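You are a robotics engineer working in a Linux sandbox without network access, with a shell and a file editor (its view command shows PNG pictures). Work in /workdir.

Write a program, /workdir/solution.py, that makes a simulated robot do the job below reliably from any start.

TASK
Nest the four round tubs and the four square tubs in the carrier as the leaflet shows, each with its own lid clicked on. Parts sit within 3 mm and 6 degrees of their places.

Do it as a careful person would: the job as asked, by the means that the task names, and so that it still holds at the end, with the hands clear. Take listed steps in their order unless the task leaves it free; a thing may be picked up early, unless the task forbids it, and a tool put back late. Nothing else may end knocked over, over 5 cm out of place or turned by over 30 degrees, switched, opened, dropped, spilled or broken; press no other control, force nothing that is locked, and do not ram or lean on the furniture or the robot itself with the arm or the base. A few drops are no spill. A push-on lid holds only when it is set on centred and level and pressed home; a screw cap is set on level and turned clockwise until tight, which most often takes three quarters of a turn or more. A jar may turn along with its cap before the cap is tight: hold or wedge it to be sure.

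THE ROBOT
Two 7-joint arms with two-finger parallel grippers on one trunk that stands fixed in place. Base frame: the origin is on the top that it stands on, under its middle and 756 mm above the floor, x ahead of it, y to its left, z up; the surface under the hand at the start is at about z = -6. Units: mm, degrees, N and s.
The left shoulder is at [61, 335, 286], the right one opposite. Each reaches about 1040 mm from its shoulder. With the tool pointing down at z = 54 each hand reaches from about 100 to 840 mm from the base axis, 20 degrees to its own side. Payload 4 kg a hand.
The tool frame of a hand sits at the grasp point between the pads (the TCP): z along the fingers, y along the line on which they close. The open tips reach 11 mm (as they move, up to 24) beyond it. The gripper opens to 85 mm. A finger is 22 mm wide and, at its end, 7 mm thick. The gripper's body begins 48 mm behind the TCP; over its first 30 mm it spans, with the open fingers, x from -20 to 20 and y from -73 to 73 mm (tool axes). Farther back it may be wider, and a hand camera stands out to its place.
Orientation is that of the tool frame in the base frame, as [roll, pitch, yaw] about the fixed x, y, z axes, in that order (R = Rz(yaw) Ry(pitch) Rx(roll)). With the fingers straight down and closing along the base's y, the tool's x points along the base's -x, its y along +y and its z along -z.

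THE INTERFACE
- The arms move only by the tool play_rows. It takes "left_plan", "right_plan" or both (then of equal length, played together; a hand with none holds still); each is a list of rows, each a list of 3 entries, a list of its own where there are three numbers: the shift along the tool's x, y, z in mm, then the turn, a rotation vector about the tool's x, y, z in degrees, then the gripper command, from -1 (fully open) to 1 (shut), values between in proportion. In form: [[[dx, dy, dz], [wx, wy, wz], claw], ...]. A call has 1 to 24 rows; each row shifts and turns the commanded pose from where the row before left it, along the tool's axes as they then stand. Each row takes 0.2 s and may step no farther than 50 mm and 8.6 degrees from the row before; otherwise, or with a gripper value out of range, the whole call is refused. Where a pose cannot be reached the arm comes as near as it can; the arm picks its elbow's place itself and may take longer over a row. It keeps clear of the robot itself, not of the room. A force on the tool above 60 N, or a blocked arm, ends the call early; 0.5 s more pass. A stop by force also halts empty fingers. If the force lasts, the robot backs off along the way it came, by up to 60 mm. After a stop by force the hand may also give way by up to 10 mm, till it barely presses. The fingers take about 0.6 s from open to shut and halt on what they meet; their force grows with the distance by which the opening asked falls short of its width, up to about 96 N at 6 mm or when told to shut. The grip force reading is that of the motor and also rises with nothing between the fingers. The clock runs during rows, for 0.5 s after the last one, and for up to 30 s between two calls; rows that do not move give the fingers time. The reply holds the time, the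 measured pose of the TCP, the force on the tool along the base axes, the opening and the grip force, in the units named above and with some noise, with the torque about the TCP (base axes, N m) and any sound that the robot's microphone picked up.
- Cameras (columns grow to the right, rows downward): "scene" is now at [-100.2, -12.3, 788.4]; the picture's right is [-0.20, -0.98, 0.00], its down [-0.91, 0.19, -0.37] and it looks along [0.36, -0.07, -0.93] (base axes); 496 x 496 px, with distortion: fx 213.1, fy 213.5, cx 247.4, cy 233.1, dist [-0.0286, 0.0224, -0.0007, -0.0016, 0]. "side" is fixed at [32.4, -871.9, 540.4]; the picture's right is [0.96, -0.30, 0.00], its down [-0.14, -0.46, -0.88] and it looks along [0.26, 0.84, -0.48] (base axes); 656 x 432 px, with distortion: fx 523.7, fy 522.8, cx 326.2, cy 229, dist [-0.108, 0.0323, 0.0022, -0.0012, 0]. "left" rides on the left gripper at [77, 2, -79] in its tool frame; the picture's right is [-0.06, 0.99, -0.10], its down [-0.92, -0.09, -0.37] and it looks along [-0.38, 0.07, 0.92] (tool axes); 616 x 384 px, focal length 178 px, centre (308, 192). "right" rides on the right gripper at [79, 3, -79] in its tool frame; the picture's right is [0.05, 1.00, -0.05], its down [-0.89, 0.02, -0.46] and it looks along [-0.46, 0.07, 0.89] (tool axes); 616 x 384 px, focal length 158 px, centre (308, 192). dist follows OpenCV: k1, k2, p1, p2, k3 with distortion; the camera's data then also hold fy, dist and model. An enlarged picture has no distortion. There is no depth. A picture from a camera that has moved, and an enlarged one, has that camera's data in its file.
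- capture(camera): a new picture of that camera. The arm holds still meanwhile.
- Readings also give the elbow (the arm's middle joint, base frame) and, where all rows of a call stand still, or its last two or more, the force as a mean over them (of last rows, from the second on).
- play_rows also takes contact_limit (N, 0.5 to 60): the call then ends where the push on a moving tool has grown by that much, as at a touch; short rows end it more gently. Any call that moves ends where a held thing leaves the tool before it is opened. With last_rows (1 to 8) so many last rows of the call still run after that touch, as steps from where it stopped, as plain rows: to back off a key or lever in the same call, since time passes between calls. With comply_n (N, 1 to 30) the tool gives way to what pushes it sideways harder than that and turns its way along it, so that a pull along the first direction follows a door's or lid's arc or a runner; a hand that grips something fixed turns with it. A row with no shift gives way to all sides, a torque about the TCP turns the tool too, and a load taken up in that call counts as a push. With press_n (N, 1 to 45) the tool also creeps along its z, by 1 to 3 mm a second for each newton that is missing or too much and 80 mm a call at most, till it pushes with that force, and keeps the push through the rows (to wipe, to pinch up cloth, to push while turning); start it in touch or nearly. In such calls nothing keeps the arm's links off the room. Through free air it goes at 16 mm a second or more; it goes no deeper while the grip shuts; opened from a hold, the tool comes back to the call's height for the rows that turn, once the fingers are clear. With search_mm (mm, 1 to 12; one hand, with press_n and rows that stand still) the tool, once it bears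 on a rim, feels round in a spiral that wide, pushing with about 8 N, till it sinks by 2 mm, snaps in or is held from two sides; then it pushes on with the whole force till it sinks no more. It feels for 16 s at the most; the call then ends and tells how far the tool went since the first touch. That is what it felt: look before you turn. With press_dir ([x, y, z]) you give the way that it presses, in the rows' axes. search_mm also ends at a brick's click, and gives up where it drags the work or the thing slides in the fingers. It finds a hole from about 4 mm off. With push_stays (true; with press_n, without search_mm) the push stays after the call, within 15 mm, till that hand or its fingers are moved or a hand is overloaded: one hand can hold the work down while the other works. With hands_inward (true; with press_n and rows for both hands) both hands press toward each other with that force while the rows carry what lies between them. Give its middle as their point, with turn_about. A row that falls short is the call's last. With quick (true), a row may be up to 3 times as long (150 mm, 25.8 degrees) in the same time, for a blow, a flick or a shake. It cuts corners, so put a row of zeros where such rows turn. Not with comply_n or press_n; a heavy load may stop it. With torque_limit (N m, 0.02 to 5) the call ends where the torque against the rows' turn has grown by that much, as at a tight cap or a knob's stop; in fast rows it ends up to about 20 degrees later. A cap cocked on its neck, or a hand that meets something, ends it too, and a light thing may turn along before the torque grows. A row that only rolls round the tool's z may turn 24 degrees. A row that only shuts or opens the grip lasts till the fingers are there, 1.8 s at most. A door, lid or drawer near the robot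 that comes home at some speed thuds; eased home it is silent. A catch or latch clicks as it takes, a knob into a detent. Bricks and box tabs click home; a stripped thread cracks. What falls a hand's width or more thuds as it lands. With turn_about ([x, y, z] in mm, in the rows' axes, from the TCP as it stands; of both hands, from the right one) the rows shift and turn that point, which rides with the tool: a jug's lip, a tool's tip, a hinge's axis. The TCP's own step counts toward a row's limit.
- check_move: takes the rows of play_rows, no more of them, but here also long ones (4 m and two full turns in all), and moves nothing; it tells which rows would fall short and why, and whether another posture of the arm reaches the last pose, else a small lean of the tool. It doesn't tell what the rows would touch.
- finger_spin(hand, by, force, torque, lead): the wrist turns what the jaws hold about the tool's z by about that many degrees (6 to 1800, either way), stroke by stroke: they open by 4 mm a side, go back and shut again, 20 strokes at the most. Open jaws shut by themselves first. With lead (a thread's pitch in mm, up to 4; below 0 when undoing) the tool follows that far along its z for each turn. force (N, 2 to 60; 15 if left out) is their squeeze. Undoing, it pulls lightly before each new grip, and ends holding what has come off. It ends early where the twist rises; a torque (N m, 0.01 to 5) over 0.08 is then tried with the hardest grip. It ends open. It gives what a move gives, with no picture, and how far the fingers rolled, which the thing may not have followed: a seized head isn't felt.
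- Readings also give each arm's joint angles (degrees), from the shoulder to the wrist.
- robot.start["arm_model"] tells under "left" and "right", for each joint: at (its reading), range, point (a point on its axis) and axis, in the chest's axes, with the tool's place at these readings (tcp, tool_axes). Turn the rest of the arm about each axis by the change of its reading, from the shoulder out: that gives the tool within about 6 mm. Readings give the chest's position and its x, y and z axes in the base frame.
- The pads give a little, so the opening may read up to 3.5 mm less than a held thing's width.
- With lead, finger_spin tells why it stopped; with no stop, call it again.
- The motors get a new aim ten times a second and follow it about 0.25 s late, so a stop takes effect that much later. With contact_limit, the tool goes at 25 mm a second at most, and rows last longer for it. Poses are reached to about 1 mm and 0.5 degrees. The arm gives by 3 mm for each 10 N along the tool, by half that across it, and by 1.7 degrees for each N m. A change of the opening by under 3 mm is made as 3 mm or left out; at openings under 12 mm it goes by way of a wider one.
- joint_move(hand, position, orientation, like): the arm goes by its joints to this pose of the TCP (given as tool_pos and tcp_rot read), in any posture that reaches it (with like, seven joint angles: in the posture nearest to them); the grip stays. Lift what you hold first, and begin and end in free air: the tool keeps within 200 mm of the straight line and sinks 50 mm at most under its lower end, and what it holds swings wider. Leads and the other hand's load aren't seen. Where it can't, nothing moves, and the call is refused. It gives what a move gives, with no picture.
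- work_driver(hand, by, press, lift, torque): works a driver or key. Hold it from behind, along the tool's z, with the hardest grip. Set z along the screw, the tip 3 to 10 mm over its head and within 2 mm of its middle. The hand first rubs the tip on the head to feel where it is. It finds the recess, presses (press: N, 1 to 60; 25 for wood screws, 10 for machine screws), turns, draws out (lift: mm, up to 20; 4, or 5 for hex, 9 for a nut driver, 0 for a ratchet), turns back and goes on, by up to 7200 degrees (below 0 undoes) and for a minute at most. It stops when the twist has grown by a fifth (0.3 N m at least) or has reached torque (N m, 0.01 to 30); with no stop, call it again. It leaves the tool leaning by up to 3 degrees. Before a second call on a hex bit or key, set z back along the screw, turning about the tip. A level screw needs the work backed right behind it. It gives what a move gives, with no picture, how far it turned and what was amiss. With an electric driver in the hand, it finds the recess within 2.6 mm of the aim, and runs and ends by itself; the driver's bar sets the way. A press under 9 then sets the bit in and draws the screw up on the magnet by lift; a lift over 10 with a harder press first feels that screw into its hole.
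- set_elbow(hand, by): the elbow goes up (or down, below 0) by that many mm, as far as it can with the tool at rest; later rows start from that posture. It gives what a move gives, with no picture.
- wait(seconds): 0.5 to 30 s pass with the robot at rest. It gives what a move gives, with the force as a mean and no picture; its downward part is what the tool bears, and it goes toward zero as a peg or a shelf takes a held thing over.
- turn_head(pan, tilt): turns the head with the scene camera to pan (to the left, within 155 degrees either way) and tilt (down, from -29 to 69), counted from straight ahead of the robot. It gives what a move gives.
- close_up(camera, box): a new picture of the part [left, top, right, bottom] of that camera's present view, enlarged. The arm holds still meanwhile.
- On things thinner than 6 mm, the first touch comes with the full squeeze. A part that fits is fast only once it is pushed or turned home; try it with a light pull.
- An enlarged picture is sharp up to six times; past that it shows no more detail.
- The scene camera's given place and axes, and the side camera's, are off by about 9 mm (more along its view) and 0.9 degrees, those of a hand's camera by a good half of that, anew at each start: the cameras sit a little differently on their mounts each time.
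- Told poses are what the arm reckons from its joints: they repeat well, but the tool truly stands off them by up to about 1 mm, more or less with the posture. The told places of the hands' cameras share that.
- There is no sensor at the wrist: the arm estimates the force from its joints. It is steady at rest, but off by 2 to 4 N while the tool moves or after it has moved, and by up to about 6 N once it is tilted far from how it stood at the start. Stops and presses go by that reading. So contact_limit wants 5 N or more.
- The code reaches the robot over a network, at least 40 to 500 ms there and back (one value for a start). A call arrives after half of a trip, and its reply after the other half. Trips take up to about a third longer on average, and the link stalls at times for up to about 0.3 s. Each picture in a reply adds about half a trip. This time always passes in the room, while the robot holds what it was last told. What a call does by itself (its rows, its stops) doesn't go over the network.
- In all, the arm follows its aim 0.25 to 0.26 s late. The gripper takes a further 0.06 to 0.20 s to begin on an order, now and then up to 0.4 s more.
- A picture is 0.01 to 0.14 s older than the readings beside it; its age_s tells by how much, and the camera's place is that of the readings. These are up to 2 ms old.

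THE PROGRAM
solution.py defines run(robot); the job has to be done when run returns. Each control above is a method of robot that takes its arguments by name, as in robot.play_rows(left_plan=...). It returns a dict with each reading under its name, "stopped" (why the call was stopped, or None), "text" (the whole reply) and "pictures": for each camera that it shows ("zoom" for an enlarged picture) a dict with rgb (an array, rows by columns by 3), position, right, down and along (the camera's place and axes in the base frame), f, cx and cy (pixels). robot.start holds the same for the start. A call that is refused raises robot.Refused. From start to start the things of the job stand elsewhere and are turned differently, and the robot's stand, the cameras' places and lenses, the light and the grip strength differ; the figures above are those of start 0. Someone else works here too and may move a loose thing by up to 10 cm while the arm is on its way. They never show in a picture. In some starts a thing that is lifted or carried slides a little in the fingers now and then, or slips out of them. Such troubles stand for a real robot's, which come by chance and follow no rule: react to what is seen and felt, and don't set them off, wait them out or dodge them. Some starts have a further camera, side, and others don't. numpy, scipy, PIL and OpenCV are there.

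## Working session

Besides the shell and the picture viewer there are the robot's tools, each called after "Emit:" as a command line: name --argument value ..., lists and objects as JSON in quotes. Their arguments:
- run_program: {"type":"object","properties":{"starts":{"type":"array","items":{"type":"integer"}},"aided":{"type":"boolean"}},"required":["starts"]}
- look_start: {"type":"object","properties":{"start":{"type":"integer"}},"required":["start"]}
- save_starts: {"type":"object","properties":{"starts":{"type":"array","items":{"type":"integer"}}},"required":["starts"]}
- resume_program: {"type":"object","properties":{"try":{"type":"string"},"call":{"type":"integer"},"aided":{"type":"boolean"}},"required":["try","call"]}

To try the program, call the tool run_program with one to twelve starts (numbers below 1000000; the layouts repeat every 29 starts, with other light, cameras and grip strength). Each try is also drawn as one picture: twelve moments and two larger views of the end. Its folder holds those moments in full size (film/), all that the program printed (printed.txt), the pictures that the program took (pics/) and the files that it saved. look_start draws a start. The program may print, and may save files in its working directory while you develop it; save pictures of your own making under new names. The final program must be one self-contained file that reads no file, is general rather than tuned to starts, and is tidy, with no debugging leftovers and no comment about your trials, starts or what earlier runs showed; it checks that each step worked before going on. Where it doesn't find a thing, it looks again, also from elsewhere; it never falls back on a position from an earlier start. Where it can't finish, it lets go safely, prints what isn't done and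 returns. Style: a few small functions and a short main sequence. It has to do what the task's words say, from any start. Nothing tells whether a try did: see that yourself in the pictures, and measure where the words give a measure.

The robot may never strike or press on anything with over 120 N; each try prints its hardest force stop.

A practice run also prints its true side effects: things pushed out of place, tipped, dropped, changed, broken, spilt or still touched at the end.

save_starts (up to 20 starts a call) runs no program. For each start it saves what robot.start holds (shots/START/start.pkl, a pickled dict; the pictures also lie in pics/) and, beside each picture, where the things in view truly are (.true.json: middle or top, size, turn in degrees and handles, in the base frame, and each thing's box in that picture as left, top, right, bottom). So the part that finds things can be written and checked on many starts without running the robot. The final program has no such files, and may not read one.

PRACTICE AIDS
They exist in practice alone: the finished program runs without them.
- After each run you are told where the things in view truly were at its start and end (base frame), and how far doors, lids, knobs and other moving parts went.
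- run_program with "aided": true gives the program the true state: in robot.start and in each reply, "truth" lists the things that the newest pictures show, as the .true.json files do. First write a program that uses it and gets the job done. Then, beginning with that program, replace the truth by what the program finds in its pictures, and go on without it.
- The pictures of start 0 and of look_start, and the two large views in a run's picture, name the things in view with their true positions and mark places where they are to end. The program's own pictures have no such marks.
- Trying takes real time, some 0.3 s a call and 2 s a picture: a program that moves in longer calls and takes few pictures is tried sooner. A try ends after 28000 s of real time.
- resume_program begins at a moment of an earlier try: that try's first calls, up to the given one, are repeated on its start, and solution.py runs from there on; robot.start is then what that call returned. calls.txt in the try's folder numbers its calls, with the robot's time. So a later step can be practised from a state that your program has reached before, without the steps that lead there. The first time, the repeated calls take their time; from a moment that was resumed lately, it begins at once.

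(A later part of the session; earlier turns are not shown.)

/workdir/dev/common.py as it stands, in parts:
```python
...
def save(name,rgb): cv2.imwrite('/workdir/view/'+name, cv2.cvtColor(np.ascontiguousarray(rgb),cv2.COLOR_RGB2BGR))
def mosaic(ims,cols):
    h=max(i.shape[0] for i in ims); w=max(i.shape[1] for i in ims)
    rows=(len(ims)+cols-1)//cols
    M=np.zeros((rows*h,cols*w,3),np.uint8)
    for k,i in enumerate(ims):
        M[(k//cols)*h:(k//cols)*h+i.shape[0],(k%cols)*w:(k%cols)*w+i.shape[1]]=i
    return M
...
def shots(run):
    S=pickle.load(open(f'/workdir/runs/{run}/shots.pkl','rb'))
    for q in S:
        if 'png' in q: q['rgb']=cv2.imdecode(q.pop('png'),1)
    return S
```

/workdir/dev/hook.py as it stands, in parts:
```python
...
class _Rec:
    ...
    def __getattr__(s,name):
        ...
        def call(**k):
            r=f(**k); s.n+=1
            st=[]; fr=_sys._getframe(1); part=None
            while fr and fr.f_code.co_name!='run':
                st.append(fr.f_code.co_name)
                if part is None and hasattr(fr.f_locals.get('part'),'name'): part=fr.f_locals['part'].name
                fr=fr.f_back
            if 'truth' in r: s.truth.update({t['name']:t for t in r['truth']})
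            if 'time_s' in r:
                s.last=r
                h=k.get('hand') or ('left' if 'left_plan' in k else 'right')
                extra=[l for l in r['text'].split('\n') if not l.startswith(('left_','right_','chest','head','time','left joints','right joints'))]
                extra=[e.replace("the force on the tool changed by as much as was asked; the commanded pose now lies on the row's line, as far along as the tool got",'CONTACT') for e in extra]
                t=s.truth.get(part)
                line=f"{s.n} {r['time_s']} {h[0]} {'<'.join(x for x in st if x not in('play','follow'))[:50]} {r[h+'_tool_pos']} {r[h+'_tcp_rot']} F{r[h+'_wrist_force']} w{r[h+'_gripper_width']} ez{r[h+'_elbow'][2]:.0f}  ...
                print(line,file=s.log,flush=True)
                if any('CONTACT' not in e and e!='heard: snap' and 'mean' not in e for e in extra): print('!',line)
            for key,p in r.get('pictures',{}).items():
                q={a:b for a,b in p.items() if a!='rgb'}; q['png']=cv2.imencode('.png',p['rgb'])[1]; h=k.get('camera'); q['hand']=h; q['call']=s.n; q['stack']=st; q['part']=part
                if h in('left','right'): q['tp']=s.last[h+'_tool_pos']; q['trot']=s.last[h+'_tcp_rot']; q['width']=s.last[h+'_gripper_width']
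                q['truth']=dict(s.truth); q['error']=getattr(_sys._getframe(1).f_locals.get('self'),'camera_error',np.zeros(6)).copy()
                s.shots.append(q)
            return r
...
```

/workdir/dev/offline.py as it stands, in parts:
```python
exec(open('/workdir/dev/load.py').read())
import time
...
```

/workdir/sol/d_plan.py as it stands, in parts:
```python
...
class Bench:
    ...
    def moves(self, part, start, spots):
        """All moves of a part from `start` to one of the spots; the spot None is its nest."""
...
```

Emit:
run_program --starts '[0,1,2,9,13,20]' --aided true

```text
start 0: the program ran to its end; ended at 588 s after 417 calls; force stops 1, the hardest at 60 N; side effects: none; picture: runs/011_start0/film.png
truly, at the start (base frame, mm): tub carrier middle [335.0, -76.0, 6.0], turned -31.0 degrees; tiny round tub middle [425.0, -454.0, 28.0], turned -17.0 degrees; small round tub middle [431.0, -261.0, 38.0], turned -29.0 degrees; medium round tub middle [312.0, -266.0, 47.0], turned 97.0 degrees; large round tub middle [221.0, -281.0, 57.0], turned -105.0 degrees; tiny square tub middle [312.0, -441.0, 28.0], turned 135.0 degrees; small square tub middle [428.0, 115.0, 38.0], turned -44.0 degrees; medium square tub middle [340.0, 134.0, 47.0], turned -174.0 degrees; large square tub middle [235.0, 136.0, 57.0], turned 5.0 degrees; tiny round lid middle [324.0, 325.0, 26.0], turned 125.0 degrees; small round lid middle [432.0, -334.0, 26.0], turned -82.0 degrees; medium round lid middle [352.0, -370.0, 26.0], turned 75.0 degrees; large round lid middle [240.0, -389.0, 26.0], turned -7.0 degrees; tiny square lid middle [427.0, 289.0, 26.0], turned -88.0 degrees; small square lid middle [447.0, 212.0, 26.0], turned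 165.0 degrees; medium square lid middle [340.0, 237.0, 26.0], turned -81.0 degrees
truly, at the end (base frame, mm): tub carrier middle [335.0, -76.0, 6.0], turned -31.0 degrees; tiny round tub middle [425.0, -454.0, 28.0], turned -17.0 degrees; small round tub middle [431.0, -261.0, 38.0], turned -29.0 degrees; medium round tub middle [286.0, -46.0, 34.0], turned 96.0 degrees; large round tub middle [286.0, -47.0, 41.0], turned -91.0 degrees; tiny square tub middle [312.0, -441.0, 28.0], turned 135.0 degrees; small square tub middle [524.0, 198.0, 27.0], turned -168.0 degrees; medium square tub middle [385.0, -106.0, 34.0], turned 149.0 degrees; large square tub middle [385.0, -105.0, 41.0], turned -31.0 degrees; tiny round lid middle [324.0, 325.0, 26.0], turned 125.0 degrees; small round lid middle [432.0, -334.0, 26.0], turned -82.0 degrees; medium round lid middle [352.0, -370.0, 26.0], turned 75.0 degrees; large round lid middle [240.0, -389.0, 26.0], turned -7.0 degrees; tiny square lid middle [427.0, 291.0, 26.0], turned -89.0 degrees; small square lid middle [439.0, 232.0, 26.0], turned 166.0 degrees; medium square lid middle [340.0, 237.0, 26.0], turned -81.0 degrees
53.6,-507.1,263.6] [179.8,0.2,-99.3] F[0.7,0.1,-0.2] w47.2 ez595 q7 -99 ([524,198,27.0],-168,37) ['stops so far: 1,the hardest at 60 N']
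! 398 560.4 r travel<go<overviews<seek<fit [296.5,-524.5,263.5] [-180,0.2,-39.5] F[-1.1,-0.1,-1.0] w47.2 ez556 q7 -62 ([524,198,27.0],-168,37) ['stops so far: 1,the hardest at 60 N']
! 400 562.8 r travel<go<overviews<seek<fit [480.1,-533,263.6] [-180,-0.2,-25.9] F[-0.2,0,0.1] w47.2 ez526 q7 -47 ([524,198,27.0],-168,37) ['stops so far: 1,the hardest at 60 N']
! 402 565.0 r travel<go<overviews<seek<fit [474.6,-362,262.9] [179.3,-0.2,-4.2] F[0,-1.3,-0.5] w47.2 ez545 q7 -52 ([524,198,27.0],-168,37) ['stops so far: 1,the hardest at 60 N']
! 404 567.5 l travel<go<overviews<seek<fit [476.7,227.3,263.8] [179.9,-0.2,-13.9] F[-2.2,-0.4,0.7] w36.4 ez662 q7 24 ([524,198,27.0],-168,37) ['stops so far: 1,the hardest at 60 N']
! 406 569.8 l travel<go<overviews<seek<fit [288.6,234,263.7] [-180,0.1,-22.6] F[0.8,-0.3,-0.4] w36.4 ez699 q7 -14 ([524,198,27.0],-168,37) ['stops so far: 1,the hardest at 60 N']
! 408 574.8 l travel<go<overviews<seek<fit [225,216.9,263.7] [180,0,-143.9] F[-0.5,-1,0.9] w36.4 ez640 q7 63 ([524,198,27.0],-168,37) ['stops so far: 1,the hardest at 60 N']
! 410 579.8 l travel<go<overviews<seek<fit [145.1,510.5,264.0] [-179.9,-0.2,-48.8] F[-1.2,0.5,0.1] w36.4 ez529 q7 33 ([524,198,27.0],-168,37) ['stops so far: 1,the hardest at 60 N']
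! 412 583.0 l travel<go<overviews<seek<fit [287,391.3,262.3] [-179.4,0.2,15.2] F[-0.9,-2.2,0.2] w36.4 ez694 q7 -19 ([524,198,27.0],-168,37) ['stops so far: 1,the hardest at 60 N']
! 414 585.5 l travel<go<overviews<seek<fit [475.9,395,263.3] [179.7,0,8.9] F[-1.8,-0.2,0.9] w36.4 ez667 q7 23 ([524,198,27.0],-168,37) ['stops so far: 1,the hardest at 60 N']
small square tub: it is lost
Stopped: the small square tub does not go into its nest. Not done: small round tub, small square tub, tiny round tub, tiny square tub, tiny square lid, tiny round lid, small square lid, small round lid, medium square lid, medium round lid, large square lid, large round lid
! 416 586.7 l line<clear_hands [475.7,395,263.4] [179.8,0,8.8] F[-2.1,0.4,0.8] w36.4 ez667 q7 23  ['stops so far: 1,the hardest at 60 N']
! 417 587.5 r line<clear_hands [474.7,-362.2,262.8] [179.6,-0.2,-4.3] F[-0.2,-1.4,-0.6] w47.2 ez544 q7 -52  ['stops so far: 1,the hardest at 60 N']
END 0.4 345.5z-61 0.7 330.0z-45 258.7z10 322.3z-28 430.4z7 373.6z-12 1.2 1.3 345.2z-45a40 334.2a43 341.8z-28a17 343.2z7a-14 398.7z-12a32
real 590 cpu 41 pics 138

start 1: the program ran to its end; ended at 620 s after 411 calls; force stops 0; side effects: none; picture: runs/011_start1/film.png
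truly, at the start (base frame, mm): tub carrier middle [325.0, 194.0, 6.0], turned 90.0 degrees; tiny round tub middle [362.0, -187.0, 28.0], turned -143.0 degrees; small round tub middle [395.0, 17.0, 38.0], turned -126.0 degrees; medium round tub middle [291.0, 8.0, 48.0], turned -68.0 degrees; large round tub middle [193.0, -10.0, 58.0], turned -52.0 degrees; tiny square tub middle [467.0, 665.0, 28.0], turned 154.0 degrees; small square tub middle [483.0, 477.0, 38.0], turned -123.0 degrees; medium square tub middle [376.0, 469.0, 48.0], turned -131.0 degrees; large square tub middle [269.0, 473.0, 58.0], turned -4.0 degrees; tiny round lid middle [375.0, 669.0, 25.0], turned 90.0 degrees; small round lid middle [474.0, 584.0, 25.0], turned 63.0 degrees; medium round lid middle [295.0, -100.0, 25.0], turned 104.0 degrees; large round lid middle [172.0, -119.0, 25.0], turned 61.0 degrees; tiny square lid middle [288.0, -213.0, 25.0], turned 34.0 degrees; small square lid middle [387.0, -112.0, 25.0], turned -171.0 degrees; medium square lid middle [377.0, 581.0, 25.0], turned 177.0 degrees
truly, at the end (base frame, mm): tub carrier middle [325.0, 194.0, 6.0], turned 90.0 degrees; tiny round tub middle [362.0, -187.0, 28.0], turned -143.0 degrees; small round tub middle [325.0, 135.0, 28.0], turned -142.0 degrees; medium round tub middle [325.0, 135.0, 35.0], turned -68.0 degrees; large round tub middle [325.0, 134.0, 42.0], turned -52.0 degrees; tiny square tub middle [467.0, 665.0, 28.0], turned 154.0 degrees; small square tub middle [320.0, 255.0, 28.0], turned -179.0 degrees; medium square tub middle [324.0, 252.0, 35.0], turned 179.0 degrees; large square tub middle [325.0, 254.0, 42.0], turned 1.0 degrees; tiny round lid middle [375.0, 669.0, 25.0], turned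 90.0 degrees; small round lid middle [474.0, 584.0, 25.0], turned 63.0 degrees; medium round lid middle [295.0, -100.0, 25.0], turned 104.0 degrees; large round lid middle [172.0, -119.0, 25.0], turned 61.0 degrees; tiny square lid middle [288.0, -213.0, 25.0], turned 34.0 degrees; small square lid middle [387.0, -112.0, 25.0], turned -171.0 degrees; medium square lid middle [377.0, 581.0, 25.0], turned 177.0 degrees
small square tub: it has left the fingers
! 312 477.3 l line<settle<travel<go<put_in<carry<fit [326.1,254.4,155.4] [-179.8,0.1,-44.7] F[-0.8,-0.9,1.4] w38.8 ez699 q7 42 ([319,250,28.0],178,0) ['heard: thud']
small square tub: something is in the left hand's way
small square tub: it has left the fingers
small square tub: it has left the fingers
small square tub: it has left the fingers
Stopped: the small square tub does not go into its nest. Not done: small square tub, tiny round tub, tiny square tub, tiny square lid, tiny round lid, small square lid, small round lid, medium square lid, medium round lid, large square lid, large round lid
END 0.8 296.3z-65 0.2 236.7z-48 0.2 473.3z-31 323.9z7 536.6z-14 0.8 1.6 331.8z-48a-3 5.3 370.5z-31a9 435.5z7a-26 467.7z-14a34
real 619 cpu 27 pics 100

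start 2: the program ran to its end; ended at 946 s after 559 calls; force stops 0; side effects: none; picture: runs/011_start2/film.png
truly, at the start (base frame, mm): tub carrier middle [286.0, 257.0, 8.0], turned -19.0 degrees; tiny round tub middle [351.0, -165.0, 32.0], turned -31.0 degrees; small round tub middle [151.0, 465.0, 42.0], turned -36.0 degrees; medium round tub middle [227.0, 486.0, 51.0], turned -63.0 degrees; large round tub middle [355.0, 522.0, 61.0], turned 144.0 degrees; tiny square tub middle [222.0, 681.0, 32.0], turned 93.0 degrees; small square tub middle [199.0, 4.0, 42.0], turned 11.0 degrees; medium square tub middle [306.0, 16.0, 51.0], turned -123.0 degrees; large square tub middle [426.0, 42.0, 61.0], turned 105.0 degrees; tiny round lid middle [109.0, 653.0, 29.0], turned 172.0 degrees; small round lid middle [247.0, -72.0, 29.0], turned -34.0 degrees; medium round lid middle [333.0, -84.0, 29.0], turned 24.0 degrees; large round lid middle [313.0, 659.0, 29.0], turned 64.0 degrees; tiny square lid middle [268.0, -156.0, 29.0], turned 40.0 degrees; small square lid middle [129.0, 546.0, 29.0], turned 80.0 degrees; medium square lid middle [217.0, 575.0, 29.0], turned 3.0 degrees
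truly, at the end (base frame, mm): tub carrier middle [286.0, 257.0, 8.0], turned -19.0 degrees; tiny round tub middle [351.0, -165.0, 32.0], turned -31.0 degrees; small round tub middle [151.0, 465.0, 42.0], turned -36.0 degrees; medium round tub middle [229.0, 277.0, 37.0], turned -87.0 degrees; large round tub middle [230.0, 278.0, 44.0], turned 141.0 degrees; tiny square tub middle [222.0, 681.0, 32.0], turned 93.0 degrees; small square tub middle [273.0, 161.0, 23.0], turned -88.0 degrees; medium square tub middle [341.0, 239.0, 37.0], turned -109.0 degrees; large square tub middle [341.0, 238.0, 44.0], turned 161.0 degrees; tiny round lid middle [109.0, 653.0, 29.0], turned 172.0 degrees; small round lid middle [247.0, -72.0, 29.0], turned -34.0 degrees; medium round lid middle [333.0, -84.0, 29.0], turned 24.0 degrees; large round lid middle [313.0, 659.0, 29.0], turned 64.0 degrees; tiny square lid middle [268.0, -156.0, 29.0], turned 40.0 degrees; small square lid middle [129.0, 546.0, 29.0], turned 80.0 degrees; medium square lid middle [217.0, 575.0, 29.0], turned 3.0 degrees
medium round tub: it is not where it was
! 355 567.0 r line<travel<go<peer<put_in<carry<fit [197.8,2.9,187.7] [-179.8,0,55.8] F[-1,-0.4,-0.6] w36.7 ez689 q7 -19 ([248,35,53.0],-80,52) ['heard: thud']
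small square tub: it has left the fingers
small square tub: it is lost
small square tub: it is lost
small square tub: it is lost
small square tub: it is lost
Stopped: the small square tub does not go into its nest. Not done: small round tub, small square tub, tiny round tub, tiny square tub, tiny square lid, tiny round lid, small square lid, small round lid, medium square lid, medium round lid, large square lid, large round lid
END 2.4 391.8z-62 2.4 374.0z-45 205.4z12 348.2z-29 456.9z9 396.4z-12 0.2 0.9 358.9z-45a22 102.7z-7a21 373.7z-29a9 458.6z9a22 400.8z-12a-31
real 901 cpu 59 pics 171

start 9: the program ran to its end; ended at 879 s after 438 calls; force stops 0; side effects: none; picture: runs/011_start9/film.png
truly, at the start (base frame, mm): tub carrier middle [276.0, 31.0, 2.0], turned -116.0 degrees; tiny round tub middle [325.0, 432.0, 24.0], turned 21.0 degrees; small round tub middle [215.0, 258.0, 34.0], turned 97.0 degrees; medium round tub middle [336.0, 240.0, 43.0], turned 166.0 degrees; large round tub middle [422.0, 275.0, 52.0], turned -174.0 degrees; tiny square tub middle [196.0, 406.0, 24.0], turned 95.0 degrees; small square tub middle [235.0, -200.0, 34.0], turned 27.0 degrees; medium square tub middle [351.0, -170.0, 43.0], turned 98.0 degrees; large square tub middle [454.0, -142.0, 52.0], turned -68.0 degrees; tiny round lid middle [389.0, -356.0, 22.0], turned -50.0 degrees; small round lid middle [210.0, 337.0, 22.0], turned 63.0 degrees; medium round lid middle [365.0, -281.0, 22.0], turned 11.0 degrees; large round lid middle [479.0, -281.0, 22.0], turned -23.0 degrees; tiny square lid middle [283.0, -363.0, 22.0], turned -3.0 degrees; small square lid middle [270.0, -284.0, 22.0], turned 106.0 degrees; medium square lid middle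 [306.0, 354.0, 22.0], turned -90.0 degrees
truly, at the end (base frame, mm): tub carrier middle [277.0, 30.0, 2.0], turned -116.0 degrees; tiny round tub middle [325.0, 432.0, 24.0], turned 21.0 degrees; small round tub middle [215.0, 258.0, 34.0], turned 97.0 degrees; medium round tub middle [302.0, 80.0, 30.0], turned 169.0 degrees; large round tub middle [302.0, 80.0, 36.0], turned -170.0 degrees; tiny square tub middle [196.0, 406.0, 24.0], turned 95.0 degrees; small square tub middle [276.0, -112.0, 26.0], turned 161.0 degrees; medium square tub middle [253.0, -19.0, 30.0], turned 154.0 degrees; large square tub middle [253.0, -20.0, 36.0], turned -25.0 degrees; tiny round lid middle [389.0, -356.0, 22.0], turned -50.0 degrees; small round lid middle [210.0, 337.0, 22.0], turned 63.0 degrees; medium round lid middle [365.0, -281.0, 22.0], turned 11.0 degrees; large round lid middle [479.0, -281.0, 22.0], turned -23.0 degrees; tiny square lid middle [283.0, -363.0, 22.0], turned -3.0 degrees; small square lid middle [270.0, -284.0, 22.0], turned 106.0 degrees; medium square lid middle [306.0, 354.0, 22.0], turned -90.0 degrees
! 212 347.3 l travel<go<peer<put_in<carry<fit [226.8,52.7,174.6] [179.9,0.4,-70.2] F[0,-4.1,-0.6] w34.1 ez693 q7 2 ([276,-112,26.0],161,127) ['heard: thud']
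small square tub: it has left the fingers
small square tub: it is lost
small square tub: it is lost
small square tub: it is lost
small square tub: it is lost
Stopped: the small square tub does not go into its nest. Not done: small round tub, small square tub, tiny round tub, tiny square tub, tiny square lid, tiny round lid, small square lid, small round lid, medium square lid, medium round lid, large square lid, large round lid
END 1.1 401.9z-59 1.1 366.1z-43 198.2z11 273.2z-27 353.4z7 444.2z-11 0.6 0.4 377.2z-43a26 95.4z3a7 265.1z-27a42 429.2z7a31 344.9z-11a23
real 819 cpu 51 pics 151

start 13: the program ran to its end; ended at 1683 s after 868 calls; force stops 0; side effects: nest square small is still touched; nest round small was dropped, not set down; picture: runs/011_start13/film.png
truly, at the start (base frame, mm): tub carrier middle [340.0, -91.0, 6.0], turned -5.0 degrees; tiny round tub middle [161.0, -461.0, 29.0], turned -66.0 degrees; small round tub middle [241.0, 184.0, 39.0], turned 141.0 degrees; medium round tub middle [353.0, 159.0, 48.0], turned -66.0 degrees; large round tub middle [436.0, 133.0, 57.0], turned -175.0 degrees; tiny square tub middle [281.0, -503.0, 29.0], turned -36.0 degrees; small square tub middle [181.0, -267.0, 39.0], turned -13.0 degrees; medium square tub middle [290.0, -254.0, 48.0], turned 84.0 degrees; large square tub middle [391.0, -306.0, 57.0], turned 135.0 degrees; tiny round lid middle [367.0, 383.0, 27.0], turned 165.0 degrees; small round lid middle [254.0, 263.0, 27.0], turned 162.0 degrees; medium round lid middle [353.0, 297.0, 27.0], turned 148.0 degrees; large round lid middle [384.0, -433.0, 27.0], turned -98.0 degrees; tiny square lid middle [270.0, 365.0, 27.0], turned 127.0 degrees; small square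 lid middle [172.0, -379.0, 27.0], turned 131.0 degrees; medium square lid middle [283.0, -378.0, 27.0], turned 80.0 degrees
truly, at the end (base frame, mm): tub carrier middle [340.0, -91.0, 6.0], turned -5.0 degrees; tiny round tub middle [478.0, 161.0, 39.0], turned -128.0 degrees; small round tub middle [479.0, 163.0, 39.0], turned 108.0 degrees; medium round tub middle [287.0, -86.0, 33.0], turned -69.0 degrees; large round tub middle [287.0, -86.0, 39.0], turned -179.0 degrees; tiny square tub middle [253.0, 263.0, 216.0], turned 75.0 degrees; small square tub middle [253.0, 261.0, 222.0], turned -15.0 degrees; medium square tub middle [394.0, -94.0, 33.0], turned 86.0 degrees; large square tub middle [394.0, -94.0, 39.0], turned 86.0 degrees; tiny round lid middle [481.0, 169.0, 52.0], turned -163.0 degrees; small round lid middle [254.0, 264.0, 27.0], turned 162.0 degrees; medium round lid middle [353.0, 297.0, 27.0], turned 148.0 degrees; large round lid middle [384.0, -433.0, 27.0], turned -98.0 degrees; tiny square lid middle [253.0, 263.0, 231.0], turned 75.0 degrees; small square lid middle [172.0, -379.0, 27.0], turned 131.0 degrees; medium square lid middle [283.0, -378.0, 27.0], turned 80.0 degrees
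small round tub: it is not where it was
tiny round lid: the small round tub is not seen in its nest
tiny round lid: it is lost
tiny round lid: it is lost
tiny round lid: it is lost
! 566 1057.0 r travel<go<overviews<seek<fit [379.8,-293.3,265.2] [179.9,-0.1,6.5] F[-0.5,2.1,0.3] w0.0 ez671 q7 -30 ([481,169,52.0],-163,35) ['heard: thud,thud']
tiny square lid: the tiny square tub is not seen in its nest
tiny square lid: the small square tub is not seen in its nest
tiny square lid: it is lost
tiny square lid: it is lost
small round lid: the right hand does not get to its place
small round lid: it is not where it was
small round lid: it is not where it was
small round lid: it is not where it was
small round lid: it is not where it was
Stopped: the small round lid does not go into its nest. Not done: small square lid, small round lid, medium square lid, medium round lid, large square lid, large round lid
END 0.4 359.9z-55 0.4 389.0z-40 314.6z13 352.0z-24 312.4z19 320.6z16 2.0 2.0 303.0z-40a-5 383.0z196a-10 359.2z-24a-44 384.9z195a-10 384.9z195a-10
real 2007 cpu 60 pics 270

start 20: the program ran to its end; ended at 72 s after 44 calls; force stops 0; side effects: none; picture: runs/011_start20/film.png
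truly, at the start (base frame, mm): tub carrier middle [255.0, 332.0, 8.0], turned -179.0 degrees; tiny round tub middle [200.0, 736.0, 32.0], turned -111.0 degrees; small round tub middle [96.0, 530.0, 42.0], turned 44.0 degrees; medium round tub middle [232.0, 532.0, 52.0], turned -40.0 degrees; large round tub middle [334.0, 553.0, 62.0], turned 17.0 degrees; tiny square tub middle [262.0, -140.0, 32.0], turned -92.0 degrees; small square tub middle [197.0, 30.0, 42.0], turned 178.0 degrees; medium square tub middle [312.0, 48.0, 52.0], turned 93.0 degrees; large square tub middle [417.0, 71.0, 62.0], turned -180.0 degrees; tiny round lid middle [117.0, 704.0, 30.0], turned -68.0 degrees; small round lid middle [99.0, 619.0, 30.0], turned -38.0 degrees; medium round lid middle [319.0, -55.0, 30.0], turned -121.0 degrees; large round lid middle [424.0, -34.0, 30.0], turned 37.0 degrees; tiny square lid middle [373.0, -117.0, 30.0], turned 162.0 degrees; small square lid middle [223.0, -48.0, 30.0], turned -160.0 degrees; medium square lid middle [189.0, 657.0, 30.0], turned -119.0 degrees
truly, at the end (base frame, mm): tub carrier middle [293.0, 258.0, 8.0], turned -179.0 degrees; tiny round tub middle [200.0, 736.0, 32.0], turned -111.0 degrees; small round tub middle [96.0, 530.0, 42.0], turned 44.0 degrees; medium round tub middle [232.0, 532.0, 52.0], turned -40.0 degrees; large round tub middle [334.0, 553.0, 62.0], turned 17.0 degrees; tiny square tub middle [262.0, -140.0, 32.0], turned -92.0 degrees; small square tub middle [197.0, 30.0, 42.0], turned 178.0 degrees; medium square tub middle [312.0, 48.0, 52.0], turned 93.0 degrees; large square tub middle [417.0, 71.0, 62.0], turned -180.0 degrees; tiny round lid middle [117.0, 704.0, 30.0], turned -68.0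 degrees; small round lid middle [99.0, 619.0, 30.0], turned -38.0 degrees; medium round lid middle [319.0, -55.0, 30.0], turned -121.0 degrees; large round lid middle [424.0, -34.0, 30.0], turned 37.0 degrees; tiny square lid middle [373.0, -117.0, 30.0], turned 162.0 degrees; small square lid middle [223.0, -48.0, 30.0], turned -160.0 degrees; medium square lid middle [189.0, 657.0, 30.0], turned -119.0 degrees
Stopped: the carrier is not to be felt. Not done: large round tub, large square tub, medium round tub, medium square tub, small round tub, small square tub, tiny round tub, tiny square tub, tiny square lid, tiny round lid, small square lid, small round lid, medium square lid, medium round lid, large square lid, large round lid
END 294.5z18 301.9z-61 297.9z15 315.7z-45 372.3z12 439.6z-28 500.4z9 502.9z-11 260.4z18 222.8z15 402.6z-45a-30 230.1z12a-3 305.2z-28a19 397.9z9a-3 398.7z-11a-19
real 80 cpu 5 pics 17
```

```bash
cd /workdir && sed -i "s/'mean' not in e for e in extra/'mean' not in e and 'stops so far' not in e for e in extra/" dev/hook.py && cat > dev/log.py <<'E'
import sys,re
run,a,b=sys.argv[1],int(sys.argv[2]),int(sys.argv[3]); only=len(sys.argv)>4
for l in open(f'/workdir/runs/{run}/moves.txt'):
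    n=int(l.lstrip('# ').split()[0])
    if a<=n<=b and (l[0]=='#' or not only):
        if l[0]!='#':
            w=l.split(' ',4); st=[x for x in w[3].split('<') if x not in('line','go','carry','fit')][:2]; l=' '.join([w[0],w[2],'<'.join(st),re.sub(r' ez\d+ q7 \S+|\[?.stops so far[^\]]*\]','',w[4])])
        print(l.rstrip()[:210])
E
cat > dev/pics.py <<'E'
import sys; sys.path.insert(0,'/workdir/dev')
from common import *
# pics.py cols scale run:call,call ...
ims=[]
for a in sys.argv[3:]:
    run,cs=a.split(':'); S=pickle.load(open(f'/workdir/runs/{run}/shots.pkl','rb'))
    for c in cs.split(','):
        q=min(S,key=lambda q:abs(q['call']-int(c))); im=cv2.imdecode(q['png'],1); im=np.clip(im*min(2,130/im.mean()),0,255).astype(np.uint8)
        im=cv2.resize(im,None,fx=float(sys.argv[2]),fy=float(sys.argv[2]),interpolation=cv2.INTER_AREA); cv2.putText(im,f"{run[9:]}:{q['call']}",(4,16),0,.55,(255,0,0),2); ims.append(im)
save('a.png',mosaic(ims,int(sys.argv[1])))
E
for s in 0 1 2 9 13; do grep -m3 'held small square' runs/011_start$s/moves.txt; done; python3 dev/log.py 011_start9 205 213; grep -n -m1 -B3 'stops so far' runs/011_start0/moves.txt | cut -c1-330
```

```text
# 240 held small square tub 0.40 0.48 2.17 [4.0,-0.3,-6.7] at[431.0,116.1,54.7] ERR[5.0,0.1,16.7] a-0.5
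# 244 held small square tub 0.14 0.14 2.24 [5.3,-7.5,-6.4] at[370.9,-36.9,125.0] ERR[-55.1,-152.9,87.0] a12.9
# 246 held small square tub 0.14 0.18 4.60 [2.6,-8.1,1.1] at[368.0,-37.4,132.6] ERR[-58.0,-153.4,94.6] a13.5
# 275 held small square tub 0.38 0.41 4.00 [-8.9,8.2,-5.4] at[474.5,484.8,57.8] ERR[-0.5,3.8,19.8] a0.2
# 280 held small square tub 0.12 0.13 4.10 [-9.4,6.7,-6.1] at[270.8,316.1,138.7] ERR[-204.2,-164.9,100.7] a-42.1
# 282 held small square tub 0.11 0.14 4.83 [-8.9,8.1,-3.1] at[271.0,317.5,143.3] ERR[-204.0,-163.5,105.3] a-39.8
# 354 held small square tub 0.56 0.55 0.21 [-0.3,-0.8,0.2] at[197.0,2.4,67.2] ERR[-1.0,-0.6,0.2] a0.0
# 358 held small square tub 0.15 0.14 2.24 [0.3,-0.3,-1.3] at[269.6,204.7,150.9] ERR[-3.4,43.7,127.9] a-20.1 TILT87
# 360 held small square tub 0.14 0.16 3.72 [3.4,7.9,-0.0] at[272.7,212.3,152.3] ERR[-0.3,51.3,129.3] a-19.9 TILT87
# 210 held small square tub 0.60 0.61 0.64 [0.1,0.4,-0.3] at[235.8,-197.4,56.6] ERR[0.8,0.6,-0.4] a0.4
# 214 held small square tub 0.16 0.17 3.09 [9.1,2.4,-5.0] at[235.3,56.4,132.5] ERR[-40.7,168.4,106.5] a-8.1 TILT127
# 216 held small square tub 0.17 0.16 3.24 [9.0,3.0,-5.1] at[235.2,56.9,132.3] ERR[-40.8,168.9,106.3] a-7.3 TILT127
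# 270 held small square tub 0.67 0.67 0.50 [-0.9,-0.2,-2.1] at[180.2,-267.7,58.4] ERR[-0.8,-0.7,-0.6] a-0.9
# 274 held small square tub 0.60 0.59 0.55 [0.2,-0.2,0.0] at[342.7,-35.0,134.8] ERR[0.7,0.0,-0.2] a-0.0
205 l settle<grasp [236.1,-199,86.8] [179.5,0.2,-107.7] F[0.1,-3.4,1.3] w22.1 ([235,-200,34.0],27,0)
206 l settle<grasp [235.8,-199,86.6] [-179.8,-0.1,-108.2] F[0,-3.4,1.1] w22.1 ([235,-200,34.0],27,0)
207 l lower<lower_freely [235.4,-198.9,68.8] [-179.9,0,-107.7] F[0.3,-3.4,0.4] w22.1 ([235,-200,34.0],27,0)
208 l jaws<grasp [235.2,-199.4,70.2] [-179.8,-0.1,-107.7] F[0.9,-3.5,2.8] w34.1 ([235,-199,34.0],27,0)
209 l lift<pick_up [235.4,-198.3,93.7] [-179.8,0,-107.7] F[1.1,-3.9,-2.0] w33.5 ([235,-198,57.0],27,0)
# 210 held small square tub 0.60 0.61 0.64 [0.1,0.4,-0.3] at[235.8,-197.4,56.6] ERR[0.8,0.6,-0.4] a0.4
211 l travel<peer [235.5,-198.9,174.5] [-179.8,0,-107.7] F[1,-3.4,-2.6] w33.5 ([235,-199,138.0],27,0)
212 l travel<peer [226.8,52.7,174.6] [179.9,0.4,-70.2] F[0,-4.1,-0.6] w34.1 ([276,-112,26.0],161,127) ['heard: thud']
# 213 nest large square tub 0.59 1.64 at[253.3,-19.6,35.7] ERR[0.3,0.4,-0.3] a-0.3
# 213 nest medium square tub 0.61 1.88 at[253.2,-19.0,29.2] ERR[0.2,-0.0,-0.8] a0.3
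274-266 360.0 l line<settle<lower_freely<grasp<pick_up<carry<fit [425.4,115.8,72.6] [-179.8,0,0.8] F[-0.8,0,0.0] w24.1 ez634 q7 -25 ([426,116,38.0],-44,0) 
275-267 360.8 l line<settle<lower_freely<grasp<pick_up<carry<fit [425.8,117.1,73.5] [179.7,0.1,0.3] F[-0.7,-0.4,0.2] w24.1 ez635 q7 -24 ([426,116,38.0],-44,0) 
276-268 361.6 l line<settle<lower_freely<grasp<pick_up<carry<fit [425,117.9,72.3] [-179.9,0,0.7] F[-0.7,-1,0.7] w24.1 ez634 q7 -25 ([426,116,38.0],-44,0) 
277:269 362.7 l jaws<grasp<pick_up<carry<fit [424.7,117.1,72.6] [-179.9,0.1,0.4] F[0,-0.9,0.2] w18.5 ez634 q7 -24 ([523,194,28.0],-158,37) ['heard: thud','stops so far: 1,the hardest at 60 N','stopped in row 1 (left hand): the force on the tool passed its limit at 60 N (the readings are from after the stop); the commanded pose i
```

```bash
cd /workdir && python3 dev/log.py 011_start0 232 240; python3 dev/log.py 011_start1 271 275; python3 dev/log.py 011_start13 268 500 x | grep -v seek | head -70; python3 dev/pics.py 3 1 011_start0:240 011_start2:354 011_start9:210 011_start13:270,274,330
```

```text
232 l settle<grasp [427.2,115.6,91.1] [179.9,-0.3,0.8] F[0.4,-2.3,0.9] w24.1 ([428,115,38.0],-44,0)
233 l lower<lower_freely [426.6,115.8,73.0] [-180,0.2,0.3] F[-1.1,-2.1,1.4] w24.1 ([428,115,38.0],-44,0)
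234 l settle<lower_freely [428,116.7,73.5] [179.9,0.2,0.3] F[-0.6,-1.9,0.9] w24.1 ([428,115,38.0],-44,0)
235 l settle<lower_freely [427.4,115.6,73.3] [-179.6,-0.4,0.7] F[-0.7,-1,0.9] w24.1 ([428,115,38.0],-44,0)
236 l settle<lower_freely [427.9,115.5,73.6] [179.9,0.1,0.3] F[-0.8,-1,-0.1] w24.1 ([428,115,38.0],-44,0)
237 l settle<lower_freely [426.4,115.9,73.2] [180,0.2,0.2] F[0,-1,-0.2] w24.1 ([428,115,38.0],-44,0)
238 l jaws<grasp [427.3,115.7,74.5] [179.9,0.1,0.7] F[-0.4,0.3,1.7] w35.6 ([427,115,38.0],-44,0)
239 l lift<pick_up [426.9,116.4,98.5] [-180,0.1,0.7] F[-0.7,0.1,-2.3] w36.0 ([426,116,38.0],-44,0)
# 240 held small square tub 0.40 0.48 2.17 [4.0,-0.3,-6.7] at[431.0,116.1,54.7] ERR[5.0,0.1,16.7] a-0.5
271 l settle<grasp [483.2,476.2,91.4] [-180,0,102.1] F[-0.9,0.7,2.8] w26.8 ([483,477,38.0],-123,0)
272 l lower<lower_freely [482.8,476.2,73.5] [179.9,0,102.5] F[-1.9,1,0.0] w26.8 ([483,477,38.0],-123,0)
273 l jaws<grasp [482.6,476.2,73.1] [179.9,0,102.5] F[-2,0.9,0.2] w38.4 ([483,476,41.0],-123,1)
274 l lift<pick_up [483.2,476.7,99.1] [179.8,0,102.5] F[-1.1,-0.8,1.4] w38.8 ([475,481,38.0],-124,0)
# 275 held small square tub 0.38 0.41 4.00 [-8.9,8.2,-5.4] at[474.5,484.8,57.8] ERR[-0.5,3.8,19.8] a0.2
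# 270 held small square tub 0.67 0.67 0.50 [-0.9,-0.2,-2.1] at[180.2,-267.7,58.4] ERR[-0.8,-0.7,-0.6] a-0.9
# 273 nest large square tub 0.58 1.92 at[394.3,-94.6,38.9] ERR[0.3,-0.6,-0.1] a-0.7
# 273 nest medium square tub 0.59 1.25 at[394.6,-94.1,32.7] ERR[0.6,-0.1,-0.3] a-0.4
# 274 held small square tub 0.60 0.59 0.55 [0.2,-0.2,0.0] at[342.7,-35.0,134.8] ERR[0.7,0.0,-0.2] a-0.0
# 290 nest large square tub 0.70 0.38 at[394.0,-94.7,38.9] ERR[0.0,-0.7,-0.1] a-0.8
# 290 nest medium square tub 0.67 0.88 at[394.4,-94.1,32.7] ERR[0.4,-0.1,-0.3] a-0.4
# 290 nest small square tub 0.70 0.20 at[394.8,-94.9,26.4] ERR[0.8,0.1,-0.6] a-0.7
# 290 error medium square tub [0.4,0.5] 0.36
# 290 error small square tub [0.8,-0.1] 0.04
# 290 move tiny square tub 3.41 right 0 8.61 40.24 False
# 295 see tiny square tub 0.81 at[280.2,-503.9,28.8] ERR[-0.8,-0.9,-0.2] a-0.3
# 297 see tiny square tub 0.70 at[280.5,-503.9,29.1] ERR[-0.5,-0.9,0.1] a-0.3
# 305 held tiny square tub 0.54 0.54 1.46 [-0.1,-0.9,-0.3] at[280.2,-505.1,52.7] ERR[-0.8,-1.1,-0.3] a-0.5
# 308 nest large square tub 0.63 -0.53 at[394.4,-95.2,38.9] ERR[0.4,-1.2,-0.1] a-0.4
# 308 nest medium square tub 0.69 -0.06 at[394.7,-94.7,32.6] ERR[0.7,-0.7,-0.4] a-0.2
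# 308 nest small square tub 0.76 -0.86 at[395.1,-95.5,26.4] ERR[1.1,-0.5,-0.6] a-0.4
# 309 held tiny square tub 0.52 0.53 0.36 [0.3,-0.6,0.2] at[335.7,-146.0,127.4] ERR[0.7,-1.0,-0.6] a0.7
# 324 nest large square tub 0.61 -0.61 at[394.6,-95.1,38.9] ERR[0.6,-1.1,-0.1] a-0.5
# 324 nest medium square tub 0.68 0.02 at[394.8,-94.6,32.6] ERR[0.8,-0.6,-0.4] a-0.2
# 324 nest small square tub 0.78 -0.65 at[395.2,-95.4,26.4] ERR[1.2,-0.4,-0.6] a-0.4
# 324 nest tiny square tub 0.39 -0.69 at[394.4,-94.0,20.1] ERR[0.4,-1.0,0.1] a0.4
# 324 error medium square tub [0.2,0.4] 0.31
# 324 error small square tub [0.6,-0.3] 0.04
# 324 error tiny square tub [-0.3,1.0] -0.16
# 324 move tiny round tub 28.05 right -18 345.00 24.26 True
# 328 see tiny round tub 0.88 at[160.3,-462.3,29.0] ERR[-0.7,-1.3,0.0]
# 330 see tiny round tub 0.76 at[160.3,-462.3,29.2] ERR[-0.7,-1.3,0.2]
# 339 held tiny round tub 0.55 0.56 1.54 [1.3,-1.6,0.5] at[161.7,-463.4,54.7] ERR[-0.3,-1.4,-0.3]
# 343 held tiny round tub 0.54 0.57 1.73 [0.9,0.7,0.7] at[293.9,-255.9,78.7] ERR[1.9,-0.9,0.7]
# 348 move tiny round tub 2.34 left 0 293.94 191.48 False
# 354 see tiny round tub 0.88 at[289.5,-253.5,29.3] ERR[0.5,0.5,0.3]
# 356 see tiny round tub 0.73 at[289.5,-253.6,29.8] ERR[0.5,0.4,0.8]
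# 365 held tiny round tub 0.48 0.48 0.59 [0.9,0.1,0.7] at[289.6,-253.1,54.4] ERR[0.6,-0.1,0.4]
# 368 nest large round tub 0.69 0.15 at[287.7,-86.0,38.9] ERR[0.7,-0.0,-0.1]
# 368 nest medium round tub 0.70 0.82 at[287.9,-86.3,32.7] ERR[-0.1,-0.3,-0.3]
# 368 nest small round tub 0.72 -0.35 at[287.5,-85.3,26.4] ERR[0.5,-0.3,-0.6]
# 369 held tiny round tub 0.46 0.46 2.87 [1.6,0.6,-0.7] at[365.4,-71.4,128.6] ERR[1.4,-0.4,-0.4]
# 380 nest large round tub 0.73 -0.05 at[287.3,-85.6,38.9] ERR[0.3,0.4,-0.1]
# 380 nest medium round tub 0.72 0.44 at[287.6,-85.9,32.7] ERR[0.6,0.1,-0.3]
# 380 nest small round tub 0.74 -0.26 at[287.2,-84.9,26.4] ERR[0.2,0.1,-0.6]
# 380 nest tiny round tub 0.47 -0.55 at[284.5,-86.6,20.1] ERR[0.5,-0.6,0.1]
# 380 error medium round tub [0.3,-0.2] -0.00
# 380 error small round tub [-0.2,0.7] -0.00
# 380 error tiny round tub [-2.8,-1.2] -0.00
# 380 move tiny round lid 2.49 left 0 315.00 341.48 False
# 384 see tiny round lid 0.88 at[367.8,383.5,27.2] ERR[0.8,0.5,0.2]
# 386 see tiny round lid 0.84 at[367.7,383.4,27.3] ERR[0.7,0.4,0.3]
# 394 held tiny round lid 0.61 0.60 1.44 [0.3,0.4,-0.0] at[368.5,383.2,52.5] ERR[0.5,1.2,-0.5]
# 397 nest large round tub 0.73 0.36 at[287.6,-86.8,38.9] ERR[0.6,-0.8,-0.1]
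# 397 nest medium round tub 0.66 0.85 at[287.9,-86.7,32.7] ERR[0.9,-0.7,-0.3]
# 397 nest small round tub 0.65 -0.46 at[287.5,-85.3,26.4] ERR[0.5,-0.3,-0.6]
# 397 nest tiny round tub 0.49 -1.71 at[285.0,-86.7,20.1] ERR[1.0,-0.7,0.1]
# 398 held tiny round lid 0.59 0.58 1.85 [-0.2,-0.3,-0.1] at[211.6,-61.7,122.7] ERR[-0.4,0.3,-0.3]
# 408 touch [0.6,-0.5,-0.9]
# 413 nest large round tub 0.76 0.40 at[287.2,-86.8,38.9] ERR[0.2,-0.8,-0.1]
# 413 nest medium round tub 0.65 0.97 at[287.6,-86.8,32.7] ERR[0.6,-0.8,-0.3]
# 413 nest small round tub 0.11 2.87 at[279.3,-93.1,26.4] ERR[65.3,-31.1,-75.6]
# 413 TROUBLE tiny round lid the small round tub is not seen in its nest
# 461 TROUBLE tiny round lid it is lost
```

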